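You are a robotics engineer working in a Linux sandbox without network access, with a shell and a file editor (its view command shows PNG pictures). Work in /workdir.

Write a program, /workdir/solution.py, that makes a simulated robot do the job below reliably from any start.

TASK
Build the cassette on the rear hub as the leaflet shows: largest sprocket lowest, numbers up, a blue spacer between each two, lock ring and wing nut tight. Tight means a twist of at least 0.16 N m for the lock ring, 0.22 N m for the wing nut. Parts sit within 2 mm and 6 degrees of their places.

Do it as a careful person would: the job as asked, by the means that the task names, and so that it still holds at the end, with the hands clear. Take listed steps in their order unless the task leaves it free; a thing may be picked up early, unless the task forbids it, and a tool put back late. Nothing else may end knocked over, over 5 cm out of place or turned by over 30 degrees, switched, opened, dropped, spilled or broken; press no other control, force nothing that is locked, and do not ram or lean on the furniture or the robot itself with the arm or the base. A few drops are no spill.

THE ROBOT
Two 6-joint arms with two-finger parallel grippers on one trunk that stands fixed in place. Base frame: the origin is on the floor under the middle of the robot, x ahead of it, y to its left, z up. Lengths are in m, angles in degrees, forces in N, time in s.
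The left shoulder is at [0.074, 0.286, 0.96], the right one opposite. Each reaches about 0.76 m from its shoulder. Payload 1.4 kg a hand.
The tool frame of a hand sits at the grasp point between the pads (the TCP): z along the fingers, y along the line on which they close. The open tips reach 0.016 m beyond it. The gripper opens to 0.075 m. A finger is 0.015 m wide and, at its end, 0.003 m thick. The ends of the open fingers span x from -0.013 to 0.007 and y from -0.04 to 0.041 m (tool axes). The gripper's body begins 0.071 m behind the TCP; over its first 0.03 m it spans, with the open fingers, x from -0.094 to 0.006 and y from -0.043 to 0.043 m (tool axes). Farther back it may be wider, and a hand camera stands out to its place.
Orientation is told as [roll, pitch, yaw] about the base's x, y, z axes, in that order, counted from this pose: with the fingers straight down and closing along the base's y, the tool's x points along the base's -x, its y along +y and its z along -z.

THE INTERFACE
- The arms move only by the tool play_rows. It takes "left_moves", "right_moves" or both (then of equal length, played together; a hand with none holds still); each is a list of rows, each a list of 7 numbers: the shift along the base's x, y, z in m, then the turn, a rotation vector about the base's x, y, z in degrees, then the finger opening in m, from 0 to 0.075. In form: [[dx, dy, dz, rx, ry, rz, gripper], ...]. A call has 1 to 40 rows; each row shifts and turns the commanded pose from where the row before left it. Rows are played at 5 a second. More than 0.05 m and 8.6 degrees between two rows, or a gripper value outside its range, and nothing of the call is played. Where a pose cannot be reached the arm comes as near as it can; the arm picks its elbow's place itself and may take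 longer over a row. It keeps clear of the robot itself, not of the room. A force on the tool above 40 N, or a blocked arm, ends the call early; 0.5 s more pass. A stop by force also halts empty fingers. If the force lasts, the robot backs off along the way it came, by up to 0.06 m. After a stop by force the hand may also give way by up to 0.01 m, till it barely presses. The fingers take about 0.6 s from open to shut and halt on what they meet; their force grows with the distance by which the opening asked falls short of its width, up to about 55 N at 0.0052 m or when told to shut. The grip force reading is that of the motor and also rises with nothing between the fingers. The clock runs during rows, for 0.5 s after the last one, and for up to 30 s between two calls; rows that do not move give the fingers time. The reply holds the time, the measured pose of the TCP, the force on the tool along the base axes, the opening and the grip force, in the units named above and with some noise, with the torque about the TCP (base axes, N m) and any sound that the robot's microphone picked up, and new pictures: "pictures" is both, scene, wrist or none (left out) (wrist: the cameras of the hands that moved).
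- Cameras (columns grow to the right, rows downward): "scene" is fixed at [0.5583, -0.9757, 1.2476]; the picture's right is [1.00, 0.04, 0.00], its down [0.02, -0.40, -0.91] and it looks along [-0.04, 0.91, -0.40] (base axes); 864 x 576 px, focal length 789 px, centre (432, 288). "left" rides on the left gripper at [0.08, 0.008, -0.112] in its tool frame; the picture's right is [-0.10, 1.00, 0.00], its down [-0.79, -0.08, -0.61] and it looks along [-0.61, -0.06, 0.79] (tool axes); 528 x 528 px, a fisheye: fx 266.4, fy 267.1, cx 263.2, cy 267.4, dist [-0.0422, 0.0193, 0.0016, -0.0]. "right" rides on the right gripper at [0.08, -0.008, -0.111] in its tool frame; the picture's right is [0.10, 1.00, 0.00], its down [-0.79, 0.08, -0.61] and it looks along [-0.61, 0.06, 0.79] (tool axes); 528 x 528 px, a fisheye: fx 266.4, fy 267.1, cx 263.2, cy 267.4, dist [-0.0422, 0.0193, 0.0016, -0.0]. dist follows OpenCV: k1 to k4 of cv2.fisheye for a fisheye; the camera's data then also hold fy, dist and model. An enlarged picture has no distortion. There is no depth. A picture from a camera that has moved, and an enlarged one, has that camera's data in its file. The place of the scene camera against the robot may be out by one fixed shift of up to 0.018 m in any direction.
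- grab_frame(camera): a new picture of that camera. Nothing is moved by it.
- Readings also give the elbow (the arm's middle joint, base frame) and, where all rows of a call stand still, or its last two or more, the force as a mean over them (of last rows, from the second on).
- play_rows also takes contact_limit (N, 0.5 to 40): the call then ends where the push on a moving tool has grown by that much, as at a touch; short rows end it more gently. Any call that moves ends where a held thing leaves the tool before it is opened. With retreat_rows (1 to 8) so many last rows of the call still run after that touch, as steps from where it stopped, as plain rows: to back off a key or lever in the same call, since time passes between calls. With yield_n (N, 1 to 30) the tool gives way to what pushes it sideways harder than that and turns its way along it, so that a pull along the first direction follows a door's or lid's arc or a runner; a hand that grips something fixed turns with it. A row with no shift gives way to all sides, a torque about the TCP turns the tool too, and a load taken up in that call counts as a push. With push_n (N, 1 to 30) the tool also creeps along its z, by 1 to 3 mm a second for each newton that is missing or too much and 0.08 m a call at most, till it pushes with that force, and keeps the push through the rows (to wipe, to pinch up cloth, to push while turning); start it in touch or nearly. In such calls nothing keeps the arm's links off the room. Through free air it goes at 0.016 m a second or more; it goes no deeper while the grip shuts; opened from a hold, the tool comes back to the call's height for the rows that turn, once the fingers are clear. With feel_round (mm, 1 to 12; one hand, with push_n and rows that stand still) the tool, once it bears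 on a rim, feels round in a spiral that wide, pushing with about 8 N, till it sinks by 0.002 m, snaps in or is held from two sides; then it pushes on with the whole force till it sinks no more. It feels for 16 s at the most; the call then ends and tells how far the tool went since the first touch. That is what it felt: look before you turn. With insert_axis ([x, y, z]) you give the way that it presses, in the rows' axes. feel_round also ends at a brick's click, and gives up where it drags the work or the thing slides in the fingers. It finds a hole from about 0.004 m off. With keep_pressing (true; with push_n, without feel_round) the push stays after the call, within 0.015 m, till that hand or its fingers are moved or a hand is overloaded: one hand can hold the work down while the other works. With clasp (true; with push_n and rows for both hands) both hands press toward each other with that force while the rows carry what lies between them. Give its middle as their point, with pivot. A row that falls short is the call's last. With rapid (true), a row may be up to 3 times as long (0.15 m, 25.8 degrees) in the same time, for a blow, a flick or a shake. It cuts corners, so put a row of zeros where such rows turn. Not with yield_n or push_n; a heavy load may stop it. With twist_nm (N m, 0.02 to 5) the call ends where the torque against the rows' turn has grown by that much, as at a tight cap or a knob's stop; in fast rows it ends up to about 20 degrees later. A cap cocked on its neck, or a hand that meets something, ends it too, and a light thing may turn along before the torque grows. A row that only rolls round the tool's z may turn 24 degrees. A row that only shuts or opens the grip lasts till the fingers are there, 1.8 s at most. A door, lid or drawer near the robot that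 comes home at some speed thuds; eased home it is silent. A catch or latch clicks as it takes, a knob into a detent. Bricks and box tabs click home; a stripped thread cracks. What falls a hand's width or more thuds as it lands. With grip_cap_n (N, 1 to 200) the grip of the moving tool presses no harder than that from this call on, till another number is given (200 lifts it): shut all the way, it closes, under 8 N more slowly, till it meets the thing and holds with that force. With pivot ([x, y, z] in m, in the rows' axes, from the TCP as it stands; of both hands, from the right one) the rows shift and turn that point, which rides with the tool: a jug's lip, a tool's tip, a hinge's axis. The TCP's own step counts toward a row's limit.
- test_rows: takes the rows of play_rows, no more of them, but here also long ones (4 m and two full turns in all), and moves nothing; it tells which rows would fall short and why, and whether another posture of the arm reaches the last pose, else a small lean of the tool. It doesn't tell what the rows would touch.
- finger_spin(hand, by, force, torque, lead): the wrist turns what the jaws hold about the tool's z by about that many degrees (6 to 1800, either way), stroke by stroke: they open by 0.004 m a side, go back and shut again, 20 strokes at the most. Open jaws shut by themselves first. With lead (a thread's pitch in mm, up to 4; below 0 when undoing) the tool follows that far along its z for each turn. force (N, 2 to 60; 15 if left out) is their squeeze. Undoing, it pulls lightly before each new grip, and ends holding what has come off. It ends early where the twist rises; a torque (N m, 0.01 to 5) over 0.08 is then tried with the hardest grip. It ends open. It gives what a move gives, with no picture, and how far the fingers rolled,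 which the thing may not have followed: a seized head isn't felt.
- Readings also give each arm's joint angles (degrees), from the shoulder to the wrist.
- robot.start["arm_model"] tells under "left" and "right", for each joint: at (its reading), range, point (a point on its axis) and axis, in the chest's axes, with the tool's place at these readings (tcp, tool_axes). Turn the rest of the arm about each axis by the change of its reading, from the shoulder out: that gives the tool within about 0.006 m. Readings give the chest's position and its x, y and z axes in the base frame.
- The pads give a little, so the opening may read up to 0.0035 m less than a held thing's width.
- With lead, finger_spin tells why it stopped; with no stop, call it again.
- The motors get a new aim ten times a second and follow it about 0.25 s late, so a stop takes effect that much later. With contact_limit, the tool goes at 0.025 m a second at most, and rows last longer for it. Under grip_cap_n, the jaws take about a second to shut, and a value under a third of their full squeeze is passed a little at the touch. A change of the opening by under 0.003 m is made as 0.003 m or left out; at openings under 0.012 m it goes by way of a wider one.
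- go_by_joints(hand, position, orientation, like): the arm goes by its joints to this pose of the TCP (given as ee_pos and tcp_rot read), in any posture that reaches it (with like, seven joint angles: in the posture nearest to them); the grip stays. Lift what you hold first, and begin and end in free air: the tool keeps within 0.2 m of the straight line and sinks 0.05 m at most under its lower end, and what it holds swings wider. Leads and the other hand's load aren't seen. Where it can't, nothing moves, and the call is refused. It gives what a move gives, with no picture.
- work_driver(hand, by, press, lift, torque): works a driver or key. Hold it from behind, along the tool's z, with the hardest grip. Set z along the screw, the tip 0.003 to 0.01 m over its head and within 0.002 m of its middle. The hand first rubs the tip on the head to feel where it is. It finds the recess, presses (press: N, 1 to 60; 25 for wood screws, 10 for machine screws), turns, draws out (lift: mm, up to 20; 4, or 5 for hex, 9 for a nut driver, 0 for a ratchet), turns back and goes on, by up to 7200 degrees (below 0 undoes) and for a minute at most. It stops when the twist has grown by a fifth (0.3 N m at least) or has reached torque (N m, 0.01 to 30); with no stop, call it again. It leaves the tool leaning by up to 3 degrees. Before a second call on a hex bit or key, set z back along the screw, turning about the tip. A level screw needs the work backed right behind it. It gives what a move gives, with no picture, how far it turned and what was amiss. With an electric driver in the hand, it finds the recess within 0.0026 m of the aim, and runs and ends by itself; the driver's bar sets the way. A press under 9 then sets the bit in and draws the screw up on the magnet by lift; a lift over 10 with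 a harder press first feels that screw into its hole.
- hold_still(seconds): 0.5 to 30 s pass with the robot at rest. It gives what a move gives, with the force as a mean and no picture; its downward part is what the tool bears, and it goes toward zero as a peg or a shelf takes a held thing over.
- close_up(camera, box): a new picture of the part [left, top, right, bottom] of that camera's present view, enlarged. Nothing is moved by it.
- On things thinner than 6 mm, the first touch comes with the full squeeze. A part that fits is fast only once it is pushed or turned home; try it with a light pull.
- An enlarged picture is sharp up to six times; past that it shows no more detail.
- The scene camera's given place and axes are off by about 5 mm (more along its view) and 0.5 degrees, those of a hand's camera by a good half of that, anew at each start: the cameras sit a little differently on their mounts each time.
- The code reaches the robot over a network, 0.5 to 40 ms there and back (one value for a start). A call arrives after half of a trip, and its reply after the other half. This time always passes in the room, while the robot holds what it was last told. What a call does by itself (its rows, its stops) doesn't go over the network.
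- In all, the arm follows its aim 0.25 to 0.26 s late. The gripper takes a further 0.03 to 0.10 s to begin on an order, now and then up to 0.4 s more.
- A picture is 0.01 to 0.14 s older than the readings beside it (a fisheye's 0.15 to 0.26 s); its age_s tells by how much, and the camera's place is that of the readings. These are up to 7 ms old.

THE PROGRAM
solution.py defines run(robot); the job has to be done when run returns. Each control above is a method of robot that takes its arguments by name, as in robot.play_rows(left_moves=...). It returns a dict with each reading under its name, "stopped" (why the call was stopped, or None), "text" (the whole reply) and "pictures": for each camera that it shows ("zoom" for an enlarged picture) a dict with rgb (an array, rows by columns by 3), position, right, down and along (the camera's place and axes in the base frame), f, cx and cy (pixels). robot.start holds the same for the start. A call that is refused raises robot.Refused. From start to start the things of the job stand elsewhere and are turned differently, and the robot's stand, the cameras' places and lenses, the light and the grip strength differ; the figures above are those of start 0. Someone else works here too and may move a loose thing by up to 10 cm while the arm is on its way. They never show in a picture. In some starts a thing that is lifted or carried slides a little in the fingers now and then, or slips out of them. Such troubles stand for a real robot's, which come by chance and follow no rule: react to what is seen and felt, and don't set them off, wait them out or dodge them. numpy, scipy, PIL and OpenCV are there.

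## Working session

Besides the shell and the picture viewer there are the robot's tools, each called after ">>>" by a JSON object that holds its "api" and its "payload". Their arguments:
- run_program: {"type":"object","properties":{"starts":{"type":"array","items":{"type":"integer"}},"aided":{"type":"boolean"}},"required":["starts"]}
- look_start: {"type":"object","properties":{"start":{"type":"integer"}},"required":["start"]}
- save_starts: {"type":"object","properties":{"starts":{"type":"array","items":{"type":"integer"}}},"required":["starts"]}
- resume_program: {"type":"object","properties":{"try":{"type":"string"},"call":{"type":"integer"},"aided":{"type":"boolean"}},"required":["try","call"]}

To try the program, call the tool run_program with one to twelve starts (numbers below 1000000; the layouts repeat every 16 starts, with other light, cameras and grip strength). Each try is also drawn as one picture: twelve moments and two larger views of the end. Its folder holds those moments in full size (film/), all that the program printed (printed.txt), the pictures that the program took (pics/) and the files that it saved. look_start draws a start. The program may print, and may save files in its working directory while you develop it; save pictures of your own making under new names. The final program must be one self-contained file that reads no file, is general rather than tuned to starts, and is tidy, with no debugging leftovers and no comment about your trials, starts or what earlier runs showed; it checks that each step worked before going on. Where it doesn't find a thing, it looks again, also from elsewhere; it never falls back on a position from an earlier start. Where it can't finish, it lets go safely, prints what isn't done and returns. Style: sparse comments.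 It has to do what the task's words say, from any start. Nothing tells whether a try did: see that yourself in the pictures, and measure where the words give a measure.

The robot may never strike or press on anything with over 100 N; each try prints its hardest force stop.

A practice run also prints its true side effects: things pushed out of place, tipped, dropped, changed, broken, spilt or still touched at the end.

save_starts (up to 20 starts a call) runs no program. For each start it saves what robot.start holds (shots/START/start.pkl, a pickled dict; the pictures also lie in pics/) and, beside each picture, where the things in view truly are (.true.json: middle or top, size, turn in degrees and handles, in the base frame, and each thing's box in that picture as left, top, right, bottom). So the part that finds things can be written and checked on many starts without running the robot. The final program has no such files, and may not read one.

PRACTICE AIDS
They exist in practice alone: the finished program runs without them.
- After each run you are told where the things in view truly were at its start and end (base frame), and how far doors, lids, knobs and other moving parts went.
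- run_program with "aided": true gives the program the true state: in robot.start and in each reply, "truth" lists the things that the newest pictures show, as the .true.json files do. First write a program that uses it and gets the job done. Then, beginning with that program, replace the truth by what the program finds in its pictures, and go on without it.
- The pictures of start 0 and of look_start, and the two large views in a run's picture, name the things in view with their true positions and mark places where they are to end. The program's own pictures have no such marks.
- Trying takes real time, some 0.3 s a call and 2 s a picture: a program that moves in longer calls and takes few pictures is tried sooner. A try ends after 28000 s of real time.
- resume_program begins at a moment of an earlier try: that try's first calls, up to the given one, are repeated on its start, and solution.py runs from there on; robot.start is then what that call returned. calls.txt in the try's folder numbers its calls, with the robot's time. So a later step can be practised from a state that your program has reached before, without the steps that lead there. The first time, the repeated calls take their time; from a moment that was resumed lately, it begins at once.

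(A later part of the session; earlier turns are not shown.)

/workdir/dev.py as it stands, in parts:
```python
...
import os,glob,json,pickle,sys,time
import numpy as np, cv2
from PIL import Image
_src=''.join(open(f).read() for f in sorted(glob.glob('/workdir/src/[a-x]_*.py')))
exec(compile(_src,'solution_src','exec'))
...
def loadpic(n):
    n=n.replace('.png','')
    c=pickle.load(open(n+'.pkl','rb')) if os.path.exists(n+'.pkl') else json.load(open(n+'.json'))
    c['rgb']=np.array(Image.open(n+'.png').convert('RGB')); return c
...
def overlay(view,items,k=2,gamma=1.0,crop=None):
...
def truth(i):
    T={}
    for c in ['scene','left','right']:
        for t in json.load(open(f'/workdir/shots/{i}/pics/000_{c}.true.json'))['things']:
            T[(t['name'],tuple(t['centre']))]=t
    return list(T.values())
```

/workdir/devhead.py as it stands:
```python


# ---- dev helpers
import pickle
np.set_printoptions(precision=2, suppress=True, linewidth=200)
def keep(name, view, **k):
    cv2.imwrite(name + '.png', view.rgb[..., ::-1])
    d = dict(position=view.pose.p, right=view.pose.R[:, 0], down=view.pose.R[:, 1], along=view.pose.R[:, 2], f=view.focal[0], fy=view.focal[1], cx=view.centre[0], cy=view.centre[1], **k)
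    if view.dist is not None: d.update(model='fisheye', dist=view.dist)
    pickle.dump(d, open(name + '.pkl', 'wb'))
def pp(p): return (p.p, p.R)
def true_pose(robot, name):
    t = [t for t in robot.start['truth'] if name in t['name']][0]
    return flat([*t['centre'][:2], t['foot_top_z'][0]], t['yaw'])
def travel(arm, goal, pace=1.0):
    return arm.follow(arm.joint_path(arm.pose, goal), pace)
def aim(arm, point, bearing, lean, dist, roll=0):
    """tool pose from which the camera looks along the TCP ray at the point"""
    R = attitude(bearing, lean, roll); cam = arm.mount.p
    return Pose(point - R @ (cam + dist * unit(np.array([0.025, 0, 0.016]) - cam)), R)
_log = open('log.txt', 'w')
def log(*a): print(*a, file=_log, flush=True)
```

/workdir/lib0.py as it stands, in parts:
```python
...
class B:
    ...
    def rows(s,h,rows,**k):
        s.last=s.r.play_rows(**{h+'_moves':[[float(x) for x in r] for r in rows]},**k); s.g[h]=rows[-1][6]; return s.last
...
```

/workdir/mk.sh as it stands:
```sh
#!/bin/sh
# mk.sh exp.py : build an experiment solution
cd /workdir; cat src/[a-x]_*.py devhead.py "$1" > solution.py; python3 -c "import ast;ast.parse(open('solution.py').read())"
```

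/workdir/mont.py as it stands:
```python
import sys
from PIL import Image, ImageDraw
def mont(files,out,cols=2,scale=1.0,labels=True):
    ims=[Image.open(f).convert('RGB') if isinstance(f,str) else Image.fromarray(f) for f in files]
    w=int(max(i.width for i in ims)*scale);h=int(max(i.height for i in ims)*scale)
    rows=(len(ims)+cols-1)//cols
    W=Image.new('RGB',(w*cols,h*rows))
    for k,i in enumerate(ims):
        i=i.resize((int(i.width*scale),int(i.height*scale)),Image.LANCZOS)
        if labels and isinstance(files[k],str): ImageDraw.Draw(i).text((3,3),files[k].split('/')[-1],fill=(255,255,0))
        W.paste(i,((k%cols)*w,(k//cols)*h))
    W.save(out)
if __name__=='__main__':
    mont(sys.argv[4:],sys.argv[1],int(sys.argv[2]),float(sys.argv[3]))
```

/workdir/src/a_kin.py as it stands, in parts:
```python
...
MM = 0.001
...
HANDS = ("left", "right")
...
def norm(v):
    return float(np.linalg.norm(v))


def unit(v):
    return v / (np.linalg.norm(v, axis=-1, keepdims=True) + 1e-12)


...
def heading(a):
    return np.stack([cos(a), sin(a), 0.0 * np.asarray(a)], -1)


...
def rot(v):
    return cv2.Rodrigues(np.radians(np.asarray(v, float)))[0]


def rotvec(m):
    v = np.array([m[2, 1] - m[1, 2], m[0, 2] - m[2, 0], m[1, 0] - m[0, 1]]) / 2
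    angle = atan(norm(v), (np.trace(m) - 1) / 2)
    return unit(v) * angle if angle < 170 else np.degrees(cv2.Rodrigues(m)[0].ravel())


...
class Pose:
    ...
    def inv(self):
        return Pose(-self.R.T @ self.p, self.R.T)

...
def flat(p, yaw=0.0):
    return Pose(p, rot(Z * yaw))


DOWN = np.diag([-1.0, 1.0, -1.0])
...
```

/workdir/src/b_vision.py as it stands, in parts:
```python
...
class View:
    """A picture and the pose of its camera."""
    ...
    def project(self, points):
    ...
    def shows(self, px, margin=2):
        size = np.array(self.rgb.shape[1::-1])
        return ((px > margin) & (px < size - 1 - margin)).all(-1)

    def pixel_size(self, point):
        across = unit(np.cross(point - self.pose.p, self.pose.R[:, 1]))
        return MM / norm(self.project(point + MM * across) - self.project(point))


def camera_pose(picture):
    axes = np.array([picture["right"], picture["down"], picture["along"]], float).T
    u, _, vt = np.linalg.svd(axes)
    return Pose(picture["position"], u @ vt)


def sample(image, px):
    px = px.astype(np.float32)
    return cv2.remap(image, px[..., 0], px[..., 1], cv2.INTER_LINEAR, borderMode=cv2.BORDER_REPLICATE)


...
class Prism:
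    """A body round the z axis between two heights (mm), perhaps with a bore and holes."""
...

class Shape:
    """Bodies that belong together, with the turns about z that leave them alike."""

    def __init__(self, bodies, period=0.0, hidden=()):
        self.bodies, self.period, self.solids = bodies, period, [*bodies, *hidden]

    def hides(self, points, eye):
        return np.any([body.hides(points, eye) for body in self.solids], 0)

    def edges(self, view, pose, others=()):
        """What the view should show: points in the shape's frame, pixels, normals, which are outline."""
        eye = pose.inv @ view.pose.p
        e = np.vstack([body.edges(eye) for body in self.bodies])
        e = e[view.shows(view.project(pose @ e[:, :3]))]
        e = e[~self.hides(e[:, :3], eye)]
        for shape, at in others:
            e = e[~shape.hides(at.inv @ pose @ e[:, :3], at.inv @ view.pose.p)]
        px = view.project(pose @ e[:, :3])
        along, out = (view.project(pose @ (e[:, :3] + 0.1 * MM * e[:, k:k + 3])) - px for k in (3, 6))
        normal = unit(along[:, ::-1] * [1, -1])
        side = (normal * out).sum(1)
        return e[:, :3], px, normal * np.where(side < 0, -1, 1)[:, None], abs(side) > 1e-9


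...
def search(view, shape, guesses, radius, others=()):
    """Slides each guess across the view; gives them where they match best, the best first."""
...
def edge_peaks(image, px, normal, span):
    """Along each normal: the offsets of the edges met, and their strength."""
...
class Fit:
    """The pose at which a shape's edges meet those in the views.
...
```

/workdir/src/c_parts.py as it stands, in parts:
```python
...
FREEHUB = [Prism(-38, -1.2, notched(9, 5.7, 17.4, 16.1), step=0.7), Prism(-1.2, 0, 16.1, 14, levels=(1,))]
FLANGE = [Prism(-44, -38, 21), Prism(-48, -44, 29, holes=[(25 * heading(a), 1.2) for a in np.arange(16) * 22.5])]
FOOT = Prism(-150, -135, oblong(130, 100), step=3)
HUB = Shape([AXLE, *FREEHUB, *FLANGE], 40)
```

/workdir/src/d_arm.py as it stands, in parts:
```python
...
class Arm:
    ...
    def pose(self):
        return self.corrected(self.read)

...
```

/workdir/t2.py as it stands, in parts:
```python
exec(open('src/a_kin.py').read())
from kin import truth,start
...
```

```bash
cd /workdir && cat runs/009_start9/log.txt | tr -s ' ' | cut -c1-90
```

```text
still [ 1.1 -0.2 0. ] [-0.02 -0.1 -0. ] [-2.3 -0.6 -1.4]
still [ 1.1 -0.2 0. ] [-0.02 -0.1 -0. ] [-3.2 0.3 -0.9]
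still [ 1.1 -0.2 0. ] [-0.02 -0.1 -0. ] [-3.8 -0.2 -0.6]
still [ 1.1 -0.2 0. ] [-0.02 -0.1 -0. ] [-2.9 0.9 -1.4]
ax0 0.4 [ 1.1 -0.2 0. ] [-0.02 -0.1 -0. ] [-3.3 -0.1 -1. ]
ax0 0.4 [ 1.1 -0.2 0. ] [-0.02 -0.1 -0. ] [-3.3 0.6 -1.4]
ax0 0.4 [2.9 1.9 1.3] [-0.12 -0.49 0.2 ] [ 7.2 -3.1 3.3]
ax0 0.4 [3.2 1.5 0.8] [-0.1 -0.39 0.2 ] [-8.1 1.3 -4.4]
ax0 0.4 [3.2 1.5 1. ] [-0.1 -0.39 0.2 ] [-2.6 0.6 -1.3]
ax0 0.4 [3.2 1.5 1. ] [-0.1 -0.39 0.2 ] [-1.8 0.6 -0.8]
ax0 0.4 [ 3.3 1.5 -0.6] [-0.05 -0.19 0.2 ] [-2.5 0.3 -0.5]
ax0 0.4 [4.3 1. 0.1] [-0.1 -0.39 0.2 ] [-2.5 0.7 -0.6]
ax0 0.4 [5.6 1.1 0.9] [-0.1 -0.39 0.2 ] [-4.2 0.1 -1.2]
ax0 0.4 [5.6 0.9 0.4] [-0.1 -0.39 0.2 ] [-1.6 0. -0.3]
still [5.6 0.9 0.4] [-0.1 -0.39 0.2 ] [-1.7 0. -1.2]
ax0 -0.4 [ 5.7 0.9 -1. ] [-0.05 -0.19 0.2 ] [-1.9 0.4 -0.2]
ax0 -0.4 [ 5.6 0.5 -0.8] [-0.05 -0.19 0.2 ] [-0.1 -0.3 0.9]
ax0 -0.4 [ 5.4 -0.7 -0.4] [ 0.02 -0.31 0.03] [ 5.3 -1.4 2. ]
ax0 -0.4 [ 4.6 0.9 -1.9] [0. 0. 0.1] [ 2.1 -0.4 0.9]
ax0 -0.4 [ 3.6 0.5 -2.8] [0.02 0.1 0.1 ] [ 2.3 -0.1 1.2]
ax0 -0.4 [ 3.6 0.5 -2.8] [0.02 0.1 0.1 ] [ 1.9 -0.7 -0.4]
ax0 -0.4 [ 3.6 0.5 -2.8] [0.02 0.1 0.1 ] [ 2. -0.8 0.1]
ax0 -0.4 [ 2.3 1.2 -2.2] [0.02 0.1 0.1 ] [2.4 0.5 1. ]
ax0 -0.4 [ 2.3 1.2 -2.2] [0.05 0.19 0.1 ] [ 2.9 -1.4 0.8]
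ax0 -0.4 [ 1.9 2.2 -1.8] [0.02 0.1 0.2 ] [ 8. -2.6 2.4]
ax0 -0.4 [ 1.8 1.8 -2.2] [0.05 0.19 0.2 ] [0.4 0.5 0.2]
ax0 -0.4 [ 2.3 2.1 -2.4] [0.02 0.1 0.2 ] [-2.4 1.1 -1.7]
ax0 -0.4 [ 1.9 -0.1 -2.8] [0.12 0.07 0.03] [-0.2 -0.5 0.1]
ax0 -0.4 [ 1.3 0.6 -2.4] [0. 0. 0.] [ 3.2 -0.7 0.6]
still [ 1.5 0.7 -2.5] [0. 0. 0.1] [ 2. -0.3 1.2]
ax0 0.4 [ 2. 1.4 -2.5] [0. 0. 0.1] [1.1 0.1 0.1]
ax0 0.4 [ 1.9 1.1 -2.3] [0. 0. 0.1] [ 0.8 -0.5 -0.3]
ax0 0.4 [ 1.9 1.1 -2.4] [0. 0. 0.1] [ 1.2 -0.2 -0.9]
ax0 0.4 [ 1.9 1.1 -2.4] [0. 0. 0.1] [ 0.3 -0.5 0. ]
ax0 0.4 [ 2. 1.4 -2.4] [0. 0. 0.1] [-1.4 0. -1.2]
ax0 0.4 [ 3.1 0.9 -1.1] [-0.07 -0.29 0.1 ] [-5.8 0.9 -2.3]
ax0 0.4 [ 3.1 0.8 -1. ] [-0.07 -0.29 0.1 ] [-1.7 0.6 -1.2]
ax0 0.4 [ 3.1 0.8 -1. ] [-0.07 -0.29 0.1 ] [-2.8 0.5 -0.5]
still [ 3.1 0.8 -1. ] [-0.07 -0.29 0.1 ] [-1.5 1.4 -0.7]
ax1 0.4 [3.6 0.9 0.4] [-0.1 -0.39 0.1 ] [-1.4 -0.1 0. ]
ax1 0.4 [3.8 1.5 0.3] [-0.1 -0.39 0.2 ] [-1. 0.6 -1.3]
ax1 0.4 [3.8 1.6 0.4] [-0.1 -0.39 0.2 ] [ 1.4 -1.1 0.6]
ax1 0.4 [3.8 1.6 0.4] [-0.1 -0.39 0.2 ] [ 1. -0.4 1.1]
ax1 0.4 [3.9 1.9 0.2] [-0.1 -0.39 0.2 ] [-3.1 -0.7 -0.8]
ax1 0.4 [3.7 2.8 0.3] [ 0.02 -0.31 0.23] [ 0.8 -0.9 0.9]
ax1 0.4 [3.7 2.7 0.2] [ 0.02 -0.31 0.23] [ 2.1 -0.6 0.6]
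ax1 0.4 [4.1 4.3 0.1] [ 0.02 -0.31 0.23] [ 0.9 -0.4 -0.2]
ax1 0.4 [4.1 4.3 0.1] [ 0.02 -0.31 0.23] [-0.1 -0.6 1.2]
ax1 0.4 [4. 4.4 0.1] [ 0.02 -0.31 0.23] [ 0.6 -1.6 -0.5]
still [4. 4.4 0.1] [ 0.02 -0.31 0.23] [1.2 0.2 0.1]
ax1 -0.4 [4.1 4.8 0. ] [ 0.02 -0.31 0.23] [-2.3 -0.6 -0.3]
ax1 -0.4 [ 4. 4.3 -0.1] [ 0.02 -0.31 0.23] [-6.7 1. -1.9]
ax1 -0.4 [ 4.1 4.7 -0.1] [ 0.02 -0.31 0.23] [-2. -0.2 -1.6]
ax1 -0.4 [4. 4.4 0.1] [ 0.02 -0.31 0.23] [ 0.7 -0.8 0.6]
ax1 -0.4 [ 4.1 4.4 -0.5] [ 0.02 -0.31 0.23] [1.7 0.1 0.4]
ax1 -0.4 [ 3.7 2.8 -0.5] [ 0.09 -0.43 0.07] [ 4.1 -0.4 1.2]
ax1 -0.4 [ 3.9 3.5 -0.4] [ 0.02 -0.31 0.13] [ 0.7 -0.3 -0.5]
ax1 -0.4 [ 3.6 2.6 -0.6] [ 0.11 -0.34 0.07] [0.2 0.3 1.7]
ax1 -0.4 [ 3.7 3. -0.5] [ 0.02 -0.31 0.03] [-0.8 -0.8 -0.3]
ax1 -0.4 [ 3.7 3. -0.5] [ 0.02 -0.31 0.03] [-0.5 -0.2 0.1]
ax1 -0.4 [ 3.6 2.7 -0.6] [ 0.02 -0.31 0.03] [-1.7 1.2 -0.6]
ax1 -0.4 [4.8 2.2 0.1] [-0.01 -0.41 0.03] [-2.8 0.7 -0.8]
ax1 -0.4 [4.8 1.6 0.3] [-0.03 -0.51 0.13] [-0.4 0.4 0.2]
ax1 -0.4 [5.1 1.5 0. ] [-0.01 -0.41 0.13] [-2. 1.4 -1.5]
still [5.1 1.5 0. ] [-0.01 -0.41 0.13] [-1.8 0.7 -1.5]
ax1 0.4 [5.1 1.6 0.1] [-0.01 -0.41 0.13] [ 0.3 1.2 -0.4]
ax1 0.4 [5.1 1.6 0.1] [-0.01 -0.41 0.13] [ 0.1 -0.1 0.9]
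ax1 0.4 [5.1 1.6 0.1] [-0.01 -0.41 0.13] [-0.6 0.5 0.6]
ax1 0.4 [5.2 2. 0.2] [-0.01 -0.41 0.13] [0.7 0. 0.4]
ax1 0.4 [5.2 2. 0.1] [-0.01 -0.41 0.13] [1.6 0. 1.2]
ax1 0.4 [ 4. 2.2 -1.3] [ 0.04 -0.22 0.13] [2.4 0. 1.4]
ax1 0.4 [ 4. 2.2 -1.4] [ 0.04 -0.22 0.13] [ 2. -0.5 -0.1]
ax1 0.4 [ 4.1 2.7 -1.4] [ 0.04 -0.22 0.13] [-1.5 0.3 -1.5]
still [ 4.1 2.7 -1.4] [ 0.04 -0.22 0.23] [ 0.3 -0.6 -0.5]
ax2 0.4 [ 4.1 2.7 -1.4] [ 0.04 -0.22 0.23] [-1.1 -0.6 -0.4]
ax2 0.4 [ 4.1 2.7 -1.4] [ 0.04 -0.22 0.23] [ 0.1 0. -0.1]
ax2 0.4 [ 4.1 2.7 -1.4] [ 0.04 -0.22 0.23] [ 0.3 -0.2 -0.6]
ax2 0.4 [ 3.8 3.1 -1. ] [ 0.07 -0.12 0.23] [-1.8 -0.2 0.1]
ax2 0.4 [ 3.8 3.1 -1. ] [ 0.07 -0.12 0.23] [-0.4 0.8 0.2]
ax2 0.4 [4.7 2.9 0.1] [ 0.02 -0.31 0.23] [-2. 0.2 -0.8]
ax2 0.4 [4.4 3.2 0.9] [ 0.04 -0.22 0.23] [-3.4 0.3 -0.8]
ax2 0.4 [4.4 3.1 1. ] [ 0.04 -0.22 0.23] [-1.4 0. -1.6]
ax2 0.4 [3.9 4.1 1.1] [ 0.07 -0.12 0.33] [ 5.4 -2.5 0.7]
ax2 0.4 [3.8 3.6 0.9] [ 0.07 -0.12 0.23] [-0.2 -0.3 -0.3]
still [3.8 3.6 0.9] [ 0.07 -0.12 0.23] [ 0.7 -0.2 -0.6]
ax2 -0.4 [3.8 3.6 0.9] [ 0.07 -0.12 0.23] [0.6 0.1 0.1]
ax2 -0.4 [3.9 3.3 0.7] [ 0.09 -0.02 0.23] [ 1.2 -0.1 0.1]
ax2 -0.4 [3.8 3.6 0.9] [ 0.09 -0.02 0.23] [ 0.3 -0.2 0.1]
ax2 -0.4 [3.9 3.5 0.6] [ 0.09 -0.02 0.23] [-2.8 0.8 -0.6]
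ax2 -0.4 [3.9 3.6 0.7] [ 0.09 -0.02 0.23] [ 0.2 -0.5 0. ]
ax2 -0.4 [4.2 3.1 0.7] [ 0.07 -0.12 0.23] [1.4 1.1 1.2]
ax2 -0.4 [ 4. 3. -0.3] [ 0.07 -0.12 0.23] [ 1.2 -0.6 0.9]
ax2 -0.4 [ 3.9 3. -0.3] [ 0.07 -0.12 0.23] [ 2.6 -0.3 0.6]
ax2 -0.4 [ 3.9 3. -0.3] [ 0.07 -0.12 0.23] [ 1.1 -0.5 0.5]
ax2 -0.4 [ 3.9 3. -0.3] [ 0.07 -0.12 0.23] [ 2.1 -0.5 1.1]
ax2 -0.4 [ 4.2 2.6 -0.7] [ 0.04 -0.22 0.23] [ 0.3 -0.2 1.4]
ax2 -0.4 [ 4.2 2.6 -0.7] [ 0.04 -0.22 0.23] [1.6 0.4 0.9]
ax2 -0.4 [ 4.4 2.9 -2.1] [ 0.04 -0.22 0.23] [ 1. -0.2 0.8]
ax2 -0.4 [ 4.4 3.1 -2.6] [ 0.04 -0.22 0.23] [1.4 0. 0.2]
still [ 4.4 3.1 -2.6] [ 0.04 -0.22 0.23] [ 1.7 -0.9 0.7]
ax2 0.4 [ 4.4 3.1 -2.6] [ 0.04 -0.22 0.23] [0.7 0.3 0. ]
ax2 0.4 [ 4.3 3.1 -2.6] [ 0.07 -0.12 0.23] [-1. 0.1 -0.6]
ax2 0.4 [ 4.3 3.2 -2.6] [ 0.07 -0.12 0.23] [-0.1 -0.5 -0.3]
ax2 0.4 [ 4.3 3.2 -2.6] [ 0.07 -0.12 0.23] [ 0.8 -0.5 0.5]
ax2 0.4 [ 4. 3.4 -2.5] [ 0.07 -0.12 0.23] [-1. -0.2 -1.1]
ax2 0.4 [ 4. 3.4 -2.5] [ 0.07 -0.12 0.23] [-0.8 0. -0.2]
ax2 0.4 [ 4. 3.4 -2.5] [ 0.07 -0.12 0.23] [-0.6 -1.1 -0.6]
ax2 0.4 [ 3.6 3.4 -2.3] [ 0.09 -0.02 0.23] [-0.4 0. -1.7]
still [ 3.6 3.4 -2.3] [ 0.09 -0.02 0.23] [-0.2 -0.4 -1.1]
dither [4.8 3.4 0.1] [ 0.02 -0.31 0.23] [3.1 0.3 0.5]
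dither [4.6 3.3 0.2] [ 0.04 -0.22 0.23] [ 2.7 -0.4 0.3]
dither [4.1 2.4 0.2] [ 0.04 -0.22 0.13] [ 8.5 -1. 2.9]
dither [ 4.1 2.3 -0.3] [ 0.07 -0.12 0.13] [ 7.4 -1.2 2.9]
dither [4.4 3.3 0.4] [ 0.07 -0.12 0.23] [ 2.2 -1. 0.4]
dither [ 3.8 3.3 -0.1] [ 0.09 -0.02 0.23] [ 4. -0.9 1.2]
```

```bash
cd /workdir
cat > t6.py <<'EOF'
from dev import *
ims=[]
for st,h in ((9,'left'),(2,'right')):
  for w in (75,40,12):
    c=loadpic(f'runs/008_start{st}/fing_{h}_{w}'); v=View(c,camera_pose(c)); T=Pose(*c['tool']); W=c['w']
    im=cv2.resize((255*(v.rgb/255.)**.6).astype(np.uint8),None,fx=2,fy=2,interpolation=cv2.INTER_CUBIC)
    for s in (1,-1):
        for L,col in (([(7,0,-20),(7,0,16),(-.6,0,16),(-29.7,0,-20)],(255,0,0)),([(7,0,16),(7,3,16),(7,8,-4)],(0,255,0))):
            P=np.array(L)*MM; P[:,1]=s*(P[:,1]+W/2); px=v.project(T@P)*2+.5
            cv2.polylines(im,[np.int32(px*16)],False,col,1,cv2.LINE_AA,4)
    print(st,h,w,W,v.focal)
    ims.append(im[250:850] )
mont(ims,'pics/m1.png',3,0.5)
EOF
python3 t6.py
```

```text
9 left 75 0.075 [682.7 682.7]
9 left 40 0.04 [1104.5 1104.5]
9 left 12 0.0121 [1539.3 1539.3]
2 right 75 0.0751 [679.6 679.6]
2 right 40 0.04 [1120.8 1120.8]
2 right 12 0.0121 [1534.8 1534.8]
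```

View /workdir/pics/m1.png

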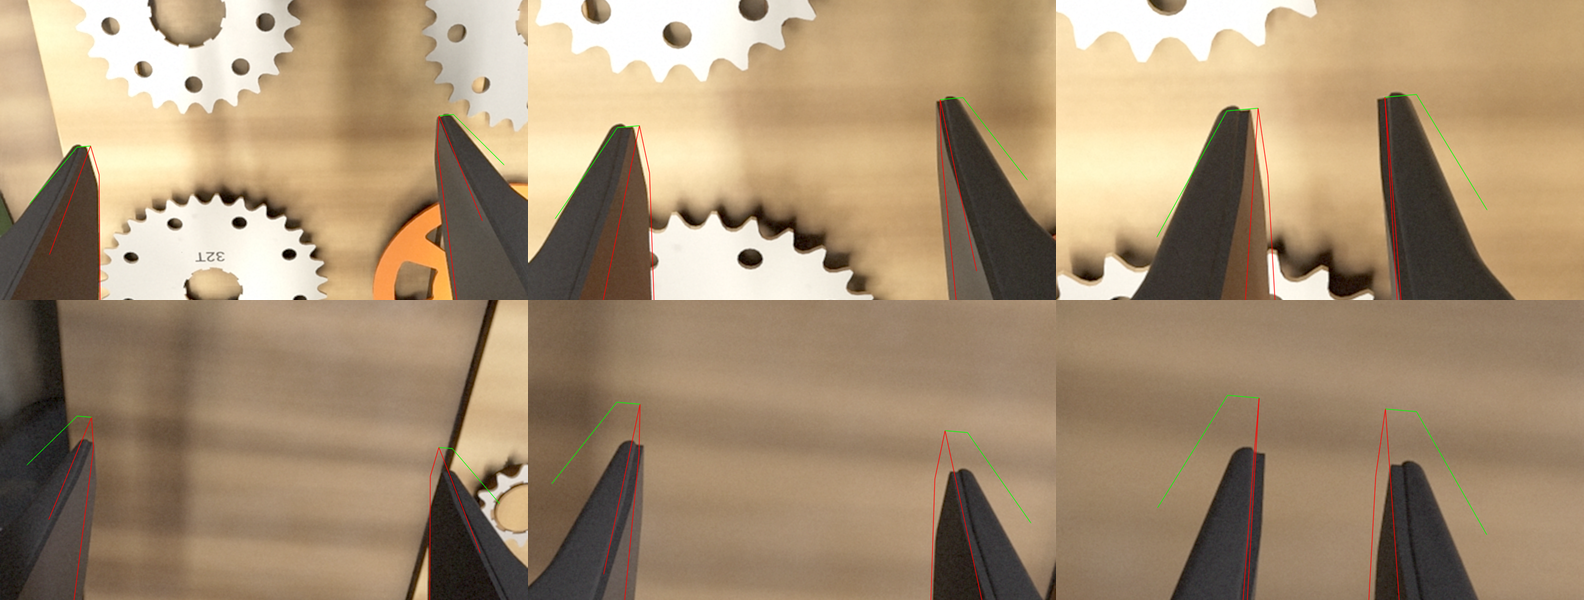

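```bash
cd /workdir && python3 - <<'EOF'
s=open('src/b_vision.py').read()
s=s.replace('''class Shape:
''','''class Block:
    """A convex body with these corners (mm); only its outline is looked for."""

    def __init__(self, corners, step=0.5):
        hull = ConvexHull(np.array(corners) * MM)
        self.planes, rows, faces = hull.equations, [], []
        for face, neighbours in enumerate(hull.neighbors):
            for k, other in enumerate(neighbours):
                a, b = hull.points[np.delete(hull.simplices[face], k)]
                pair = self.planes[[face, other], :3]
                if other > face and pair[0] @ pair[1] < 0.9999:
                    for t in np.arange(0.4 * MM, norm(b - a) - 0.3 * MM, step * MM):
                        rows.append(np.r_[a + t * unit(b - a), unit(b - a), unit(pair.sum(0))])
                        faces.append((face, other))
        self.rows, self.faces = np.array(rows), np.array(faces)

    def hides(self, points, eye):
        here = points @ self.planes[:, :3].T + self.planes[:, 3] + 0.1 * MM
        rate = (eye - points) @ self.planes[:, :3].T + 1e-12
        t = -here / rate
        return np.where(rate < 0, t, 0).max(1).clip(0) < np.where(rate > 0, t, 1).min(1).clip(None, 1)

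    def edges(self, eye):
        front = (self.planes @ np.r_[eye, 1] > 0)[self.faces]
        return self.rows[front[:, 0] != front[:, 1]]


class Shape:
''')
open('src/b_vision.py','w').write(s)
s=open('src/a_kin.py').read()
s=s.replace('import numpy as np\n','import numpy as np\nfrom scipy.spatial import ConvexHull\n')
open('src/a_kin.py','w').write(s)
EOF
cat >> src/c_parts.py <<'EOF'

FINGER_TIP = [(7, 0, 15.8), (-0.6, 0, 15.8), (7, 2.6, 16), (-0.6, 2.6, 16),
              (7, 0, -4), (-16.8, 0, -4), (7, 7.4, -4), (-16.8, 4, -4)]
FINGER_ROOT = [(7, 0, -3), (-16, 0, -3), (7, 7.2, -3), (-16, 4, -3),
               (7, 0, -50), (-55, 0, -50), (7, 36, -50), (-55, 10, -50)]


def fingers(width):
    def both(corners, step):
        return [Block((np.array(corners) + [0, width / MM / 2, 0]) * [1, s, 1], step) for s in (1, -1)]
    return Shape(both(FINGER_TIP, 0.3), hidden=both(FINGER_ROOT, 50))
EOF
cat > t6.py <<'EOF'
from dev import *
ims=[];R=[]
for st in (0,2,4,9):
 for h in HANDS:
  out=[]
  for w in (75,40,12):
    c=loadpic(f'runs/008_start{st}/fing_{h}_{w}'); v=View(c,camera_pose(c)); T=Pose(*c['tool']); sh=fingers(c['w'])
    g=search(v,sh,[T],.009)[0]
    f=Fit([v],sh,T,[.005]*3+[.3]*3,start=g,spans=(5,3,2,2)); d=T.inv@f.pose
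    out.append('%s %s %.2f %.2f'%(d.p*1000,rotvec(d.R),f.score,f.swell))
    P,px,n,o=sh.edges(v,f.pose); off,stg=edge_peaks(f.images[0],px,n,6); b=(stg/(1+(off/4)**2)**2).argmax(1)
    m=off[np.arange(len(P)),b]*v.pixel_size(T.p)*1000; P=P*1000; P[:,1]=abs(P[:,1])-c['w']*500
    R.append(np.c_[P,m,np.full(len(P),w)])
    if st==2: ims.append(overlay(v,[(sh,f.pose)],2,.6)[250:850])
  print(st,h,' | '.join(out[:2]))
R=np.vstack(R)
for name,sel in (('outer',R[:,1]>1.9),('inner far',(R[:,1]<.1)&(R[:,0]<6.9)),('inner near',(R[:,1]<.1)&(R[:,0]>6.9))):
    print(name,[ '%.2f'%np.median(R[sel&(abs(R[:,2]-z)<1),3]) if (sel&(abs(R[:,2]-z)<1)).any() else '-' for z in range(15,-4,-2)])
print('top',np.median(R[(R[:,2]>15.7)&(R[:,0]>6.9),3]),'AB',np.median(R[(R[:,2]>15.7)&(R[:,0]<6.9),3]))
mont(ims,'pics/m1.png',3,0.5)
EOF
python3 t6.py
```

```text
0 left [-7.81 -0.62 -1.85] [-0.05 -0.02  0.03] 0.47 -0.26 | [-0.66 -0.56  6.07] [ 0.12  0.26 -0.03] 0.60 0.09
0 right [-5.42 -0.53  0.55] [ 0.13  0.35 -0.13] 0.60 0.24 | [-5.7  -0.53 -0.11] [0.01 0.14 0.04] 0.52 0.25
2 left [-2.94  3.02  1.74] [ 0.01  0.2  -0.03] 0.38 0.53 | [-3.1   2.82  1.16] [-0.13  0.06  0.3 ] 0.47 0.41
2 right [-4.54  1.26 -2.04] [-0.06  0.17  0.08] 0.46 0.28 | [-5.37  0.93 -1.22] [0.02 0.18 0.02] 0.57 0.37
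4 left [-1.98 -0.97  3.39] [-0.    0.19  0.12] 0.51 0.66 | [-2.29 -0.81  3.23] [-0.01  0.08  0.1 ] 0.46 0.39
4 right [-3.99  2.54  1.45] [ 0.09  0.35 -0.17] 0.58 0.13 | [-4.69  2.6   1.18] [-0.02  0.17 -0.03] 0.49 -0.06
9 left [-0.49 -0.67  2.53] [-0.16  0.46  0.2 ] 0.59 0.00 | [-0.87 -0.69  1.31] [-0.22  0.17  0.08] 0.54 0.51
9 right [-2.5  -1.64  2.61] [-0.06  0.26 -0.02] 0.56 0.11 | [-2.85 -1.65  1.53] [-0.02  0.19  0.01] 0.55 0.38
outer ['0.37', '0.36', '0.31', '0.23', '0.13', '0.08', '0.03', '-0.04', '-0.12', '-0.17']
inner far ['-0.10', '0.02', '0.03', '0.04', '0.05', '0.05', '0.07', '0.07', '0.08', '0.03']
inner near ['0.02', '0.01', '0.04', '0.05', '0.07', '0.07', '0.05', '0.01', '0.01', '-0.03']
top 0.0 AB -0.11081340203451372
```

```bash
cd /workdir && cat > t7.py <<'EOF'
from dev import *
ims=[]
for n in ('sc_fing0','sc_fing1'):
    c=loadpic('runs/007_start4/'+n); v=View(c,camera_pose(c)); r=c['read']
    for h in HANDS:
        ro,pi,ya=r[h+'_tcp_rot']; T=Pose(r[h+'_ee_pos'],rot(Z*ya)@rot(Y*pi)@rot(X*ro)@DOWN)
        if v.shows(v.project(T.p)):
            print(n,h,r[h+'_width'],unit(T.inv@v.pose.p),v.pixel_size(T.p))
            g=np.arange(-350,350)*.1*MM; xx,zz=np.meshgrid(g,g)
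            s=np.sign((T.inv@v.pose.p)[1])
            im=sample(v.rgb,v.project(T@np.stack([xx,0*xx+s*r[h+'_width']/2,zz],-1))); im=(255*(im/255.)**.55).astype(np.uint8)
            im[::100,:,0]=255; im[:,::100,0]=255
            ims.append(im)
mont(ims,'pics/m1.png',2,0.9)
EOF
python3 t7.py
```

```text
sc_fing0 left 0.0197 [ 0.36  0.75 -0.56] 0.00031153639656332754
sc_fing1 left 0.0197 [ 0.8  -0.22 -0.56] 0.00031088805073065703
```

View /workdir/pics/m1.png

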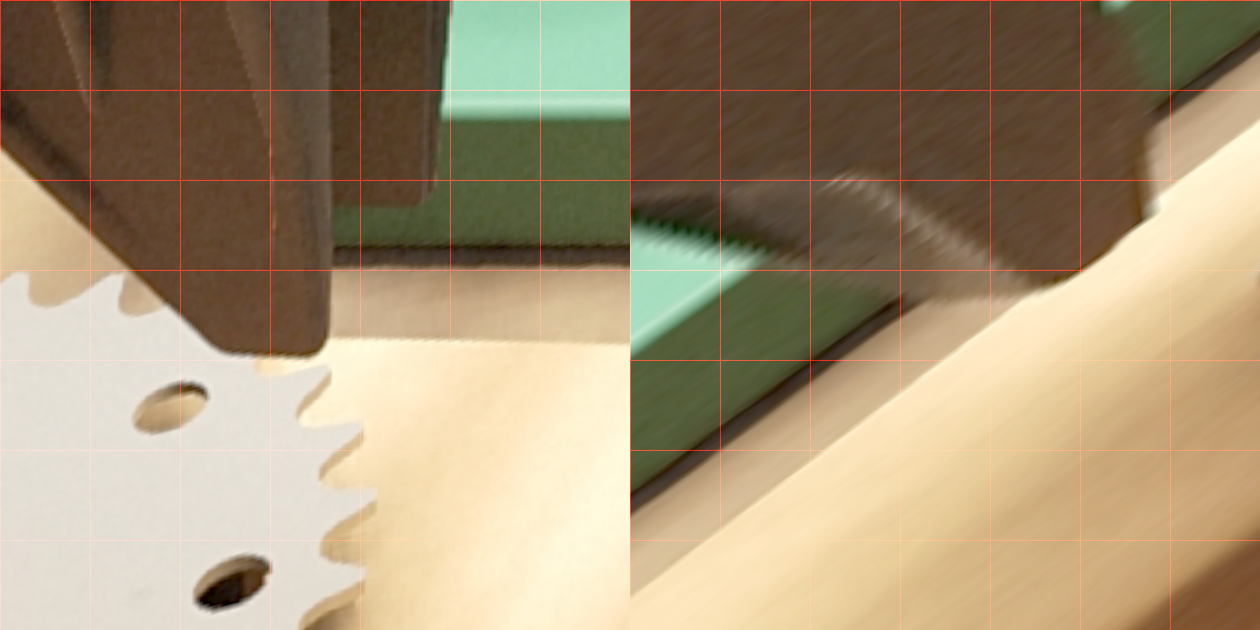

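```bash
cd /workdir && cat >> dev.py <<'EOF'
def groups(items,sh,span=5,rq=0.5):
    """items: (view,pose[,others]); prints radial/height residual for each circle or silhouette of the model"""
    G={}
    for it in items:
        v,pose=it[:2]
        P,px,n,o=sh.edges(v,pose,it[2] if len(it)>2 else ())
        off,st=edge_peaks(cv2.GaussianBlur(v.rgb.astype(np.float32),(0,0),0.8),px,n,span)
        b=(st/(1+(off/(.7*span))**2)**2).argmax(1); r=np.arange(len(P)); m=off[r,b]; s=st[r,b]
        gr,gz=[((v.project(pose@(P+MM*d))-px)*n).sum(1) for d in (unit(P*[1,1,0]),Z)]
        lv=np.array(sorted({round(x*1000,2) for bb in sh.bodies if hasattr(bb,'low') for x in (bb.low,bb.high)}))
        for p,*row in zip(P*1000,gr,gz,m,s):
            z=round(p[2],2) if len(lv) and abs(lv-p[2]).min()<1e-3 else 999
            G.setdefault((z,round(np.hypot(*p[:2])/rq)*rq),[]).append(row)
    for k in sorted(G):
        A=np.array(G[k]); ok=A[:,3]>.3
        if len(A)<15*len(items)/4 : continue
        if ok.sum()<10: print(k,'n',len(A),'not seen'); continue
        B=A[ok]; w=np.ones(len(B))
        for _ in range(10):
            x=np.linalg.solve((B[:,:2].T*w)@B[:,:2]+np.eye(2)*3,(B[:,:2].T*w)@B[:,2]); e=B[:,2]-B[:,:2]@x; w=1/(1+(e/.8)**2)**2
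        print(k,'n',len(A),'seen %.2f'%(np.sum(abs(e)<1)/len(A)),'dr %.2f dz %.2f'%tuple(x))
EOF
python3 - <<'EOF'
s=open('/workdir/src/c_parts.py').read()
s=s.replace("Prism(-48, -44, 29, holes=[(25 * heading(a), 1.2) for a in np.arange(16) * 22.5])","Prism(-47, -44, 29, holes=[(25 * heading(a), 1.2) for a in np.arange(16) * 22.5])")
open('/workdir/src/c_parts.py','w').write(s)
EOF
cat > t5.py <<'EOF'
from dev import *
ims=[];items=[]
for st in (0,2,4,9):
  t=truth(st)[0]
  for f in sorted(glob.glob(f'runs/008_start{st}/hub*.pkl')):
    c=loadpic(f[:-4]); v=View(c,camera_pose(c)); g=flat([*t['centre'][:2],.89],-90); oth=[(fingers(.075),Pose(*c['tool']))]
    g=search(v,HUB,[g],0.02,oth)[0]
    F=Fit([v],HUB,g,[.01]*3+[3,3,3],oth,spans=(12,8,5,3,2,2))
    print(f[9:],F.pose.p*1000,'yaw %.2f tilt %.2f score %.2f swell %.2f'%(F.pose.yaw,F.pose.tilt,F.score,F.swell),np.sqrt(np.diag(F.doubt))*1000,'px %.2f'%(v.pixel_size(g.p)*1000))
    if st==9: ims.append(overlay(v,[(HUB,F.pose,oth)],3,0.55,crop=780))
    items.append((v,F.pose,oth))
groups(items,HUB)
mont(ims[:3],'pics/m1.png',3,0.68)
EOF
python3 t5.py
```

```text
start0/hub0.pkl [544.51  -8.89 895.9 ] yaw -89.95 tilt 3.81 score 0.61 swell -0.09 [0.16 0.12 0.11] px 0.22
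start0/hub1.pkl [544.47  -7.83 897.76] yaw -89.94 tilt 3.93 score 0.56 swell -0.11 [0.16 0.12 0.06] px 0.24
start0/hub2.pkl [543.57 -11.08 893.81] yaw -90.66 tilt 3.71 score 0.58 swell -0.23 [0.2  0.04 0.11] px 0.22
start0/hub3.pkl [545.49  -7.08 894.95] yaw -90.04 tilt 3.65 score 0.64 swell -0.20 [0.09 0.19 0.11] px 0.22
start2/hub0.pkl [490.33 205.22 885.71] yaw -91.58 tilt 2.56 score 0.61 swell 0.75 [0.11 0.04 0.19] px 0.16
start2/hub1.pkl [491.95 206.53 883.45] yaw -90.90 tilt 2.45 score 0.72 swell 0.16 [0.14 0.04 0.14] px 0.19
start2/hub2.pkl [493.39 204.46 879.37] yaw -90.44 tilt 2.56 score 0.65 swell 0.01 [0.18 0.05 0.12] px 0.22
start2/hub3.pkl [495.7  204.82 879.48] yaw -89.75 tilt 2.32 score 0.61 swell -0.16 [0.16 0.05 0.07] px 0.24
start2/hub4.pkl [491.45 207.7  882.75] yaw -90.56 tilt 3.37 score 0.64 swell 0.22 [0.16 0.05 0.11] px 0.22
start2/hub5.pkl [494.4  201.85 880.24] yaw -90.64 tilt 1.82 score 0.64 swell 0.04 [0.15 0.15 0.14] px 0.22
start2/hub6.pkl [492.06 203.55 883.67] yaw -90.94 tilt 2.08 score 0.68 swell 0.16 [0.1  0.1  0.16] px 0.18
start4/hub0.pkl [439.92 147.95 886.88] yaw -87.96 tilt 1.12 score 0.57 swell 0.36 [0.12 0.07 0.21] px 0.16
start4/hub1.pkl [441.06 148.49 886.27] yaw -87.83 tilt 1.63 score 0.63 swell -0.08 [0.14 0.07 0.15] px 0.19
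start4/hub2.pkl [441.92 147.57 886.32] yaw -88.28 tilt 2.09 score 0.60 swell -0.26 [0.17 0.09 0.12] px 0.22
start4/hub3.pkl [439.87 149.02 887.85] yaw -88.69 tilt 0.85 score 0.25 swell 0.25 [0.22 0.12 0.09] px 0.24
start4/hub4.pkl [444.01 149.85 885.91] yaw -88.24 tilt 1.91 score 0.60 swell 0.16 [0.22 0.03 0.13] px 0.22
start4/hub5.pkl [440.95 148.61 886.49] yaw -87.90 tilt 2.33 score 0.63 swell -0.31 [0.11 0.16 0.12] px 0.22
start4/hub6.pkl [439.22 147.59 885.75] yaw -88.09 tilt 1.67 score 0.62 swell 0.13 [0.08 0.13 0.17] px 0.18
start9/hub0.pkl [489.49  93.27 892.72] yaw -88.61 tilt 3.46 score 0.67 swell 0.31 [0.09 0.06 0.16] px 0.16
start9/hub1.pkl [490.68  95.35 894.87] yaw -88.81 tilt 3.80 score 0.72 swell 0.39 [0.12 0.08 0.13] px 0.19
start9/hub2.pkl [488.52  94.36 897.25] yaw -89.32 tilt 3.89 score 0.64 swell 0.10 [0.15 0.09 0.1 ] px 0.22
start9/hub3.pkl [488.19  95.8  898.58] yaw -89.80 tilt 4.02 score 0.58 swell -0.04 [0.14 0.08 0.05] px 0.24
start9/hub4.pkl [488.94  92.56 895.31] yaw -89.14 tilt 3.73 score 0.65 swell 0.07 [0.19 0.02 0.11] px 0.22
start9/hub5.pkl [489.83  98.5  896.57] yaw -89.10 tilt 3.52 score 0.66 swell -0.01 [0.1  0.16 0.11] px 0.22
start9/hub6.pkl [490.72  95.6  894.24] yaw -89.12 tilt 3.38 score 0.68 swell 0.50 [0.07 0.12 0.15] px 0.18
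(np.float64(-47.0), 29.0) n 1778 seen 0.77 dr 0.19 dz 0.11
(np.float64(-44.0), 21.0) n 1491 seen 0.85 dr 0.12 dz 0.54
(np.float64(-44.0), 24.0) n 492 seen 0.63 dr -0.43 dz 0.31
(np.float64(-44.0), 24.5) n 272 seen 0.57 dr -0.33 dz 0.21
(np.float64(-44.0), 25.0) n 258 seen 0.52 dr -0.48 dz 0.15
(np.float64(-44.0), 25.5) n 284 seen 0.45 dr -0.63 dz 0.16
(np.float64(-44.0), 26.0) n 573 seen 0.59 dr -0.54 dz 0.29
(np.float64(-44.0), 29.0) n 3316 seen 0.79 dr -0.03 dz 0.27
(np.float64(-38.0), 16.0) n 504 seen 0.82 dr 0.00 dz 0.03
(np.float64(-38.0), 17.5) n 851 seen 0.91 dr -0.02 dz 0.02
(np.float64(-38.0), 21.0) n 2159 seen 0.75 dr 0.00 dz -0.10
(np.float64(-1.2), 16.0) n 745 seen 0.41 dr -0.16 dz 0.84
(np.float64(-1.2), 16.5) n 106 seen 0.37 dr 0.02 dz -0.37
(np.float64(-1.2), 17.0) n 131 seen 0.33 dr 0.12 dz -0.31
(np.float64(-1.2), 17.5) n 1367 seen 0.51 dr -0.11 dz -0.25
(np.float64(0.0), 14.0) n 2751 seen 0.56 dr -0.11 dz -0.06
(np.float64(0.0), 16.0) n 2264 seen 0.35 dr -0.09 dz -0.21
(np.float64(28.0), 5.0) n 1075 seen 0.36 dr -0.29 dz 0.16
(999, 5.0) n 2050 seen 0.50 dr 0.10 dz 0.00
(999, 17.5) n 2500 seen 0.90 dr 0.01 dz 0.00
(999, 21.0) n 300 seen 0.78 dr 0.06 dz 0.00
```

View /workdir/pics/m1.png

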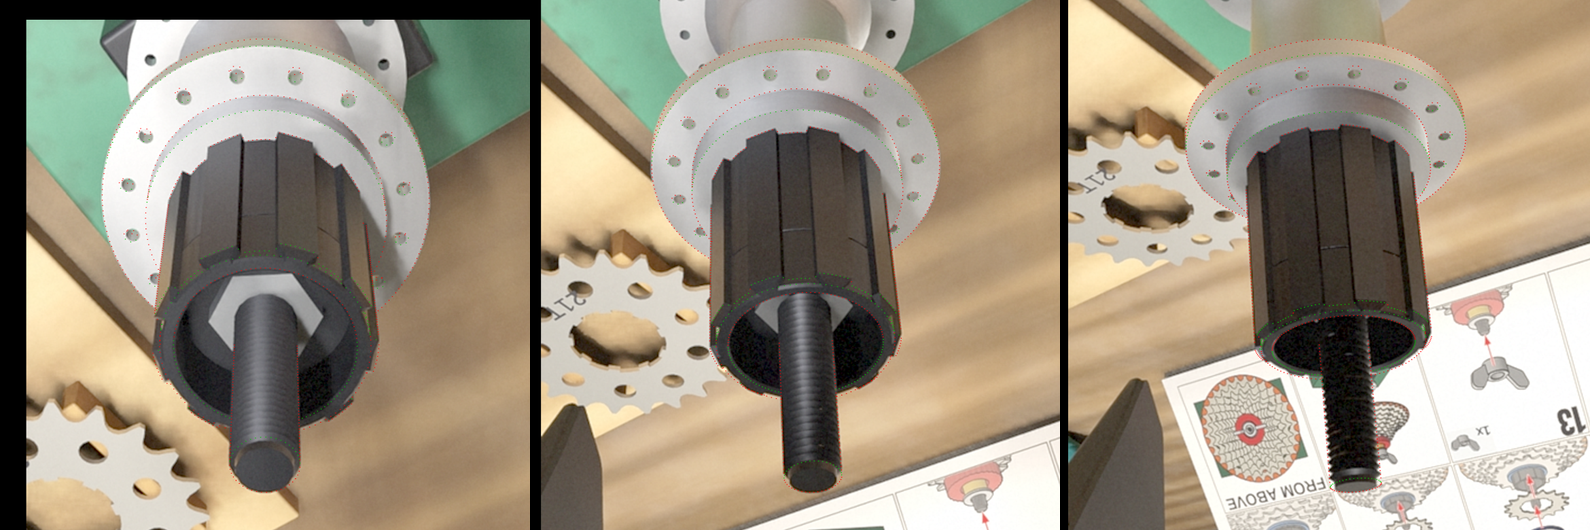

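```bash
cd /workdir && cat > t8.py <<'EOF'
from dev import *
ims=[]
for f,st in (('008_start2/hub1',2),('008_start4/hub5',4),('008_start2/hub3',2)):
    t=truth(st)[0]; c=loadpic('runs/'+f); v=View(c,camera_pose(c)); g=flat([*t['centre'][:2],.89],-90)
    g=search(v,HUB,[g],0.02)[0]; F=Fit([v],HUB,g,[.01]*3+[3,3,3],spans=(12,8,5,3,2,2))
    p=v.project(F.pose@[0,0,.004]); h=int(.021/v.pixel_size(g.p)); x,y=p.astype(int)
    im=(255*np.clip(v.rgb/140.,0,1)**.6).astype(np.uint8)[y-h:y+h,x-h:x+h]
    ims.append(cv2.resize(im,(560,560),interpolation=cv2.INTER_CUBIC)[::-1,::-1].copy())
mont(ims,'pics/m1.png',3,.95)
EOF
python3 t8.py
```

```text
(no output)
```

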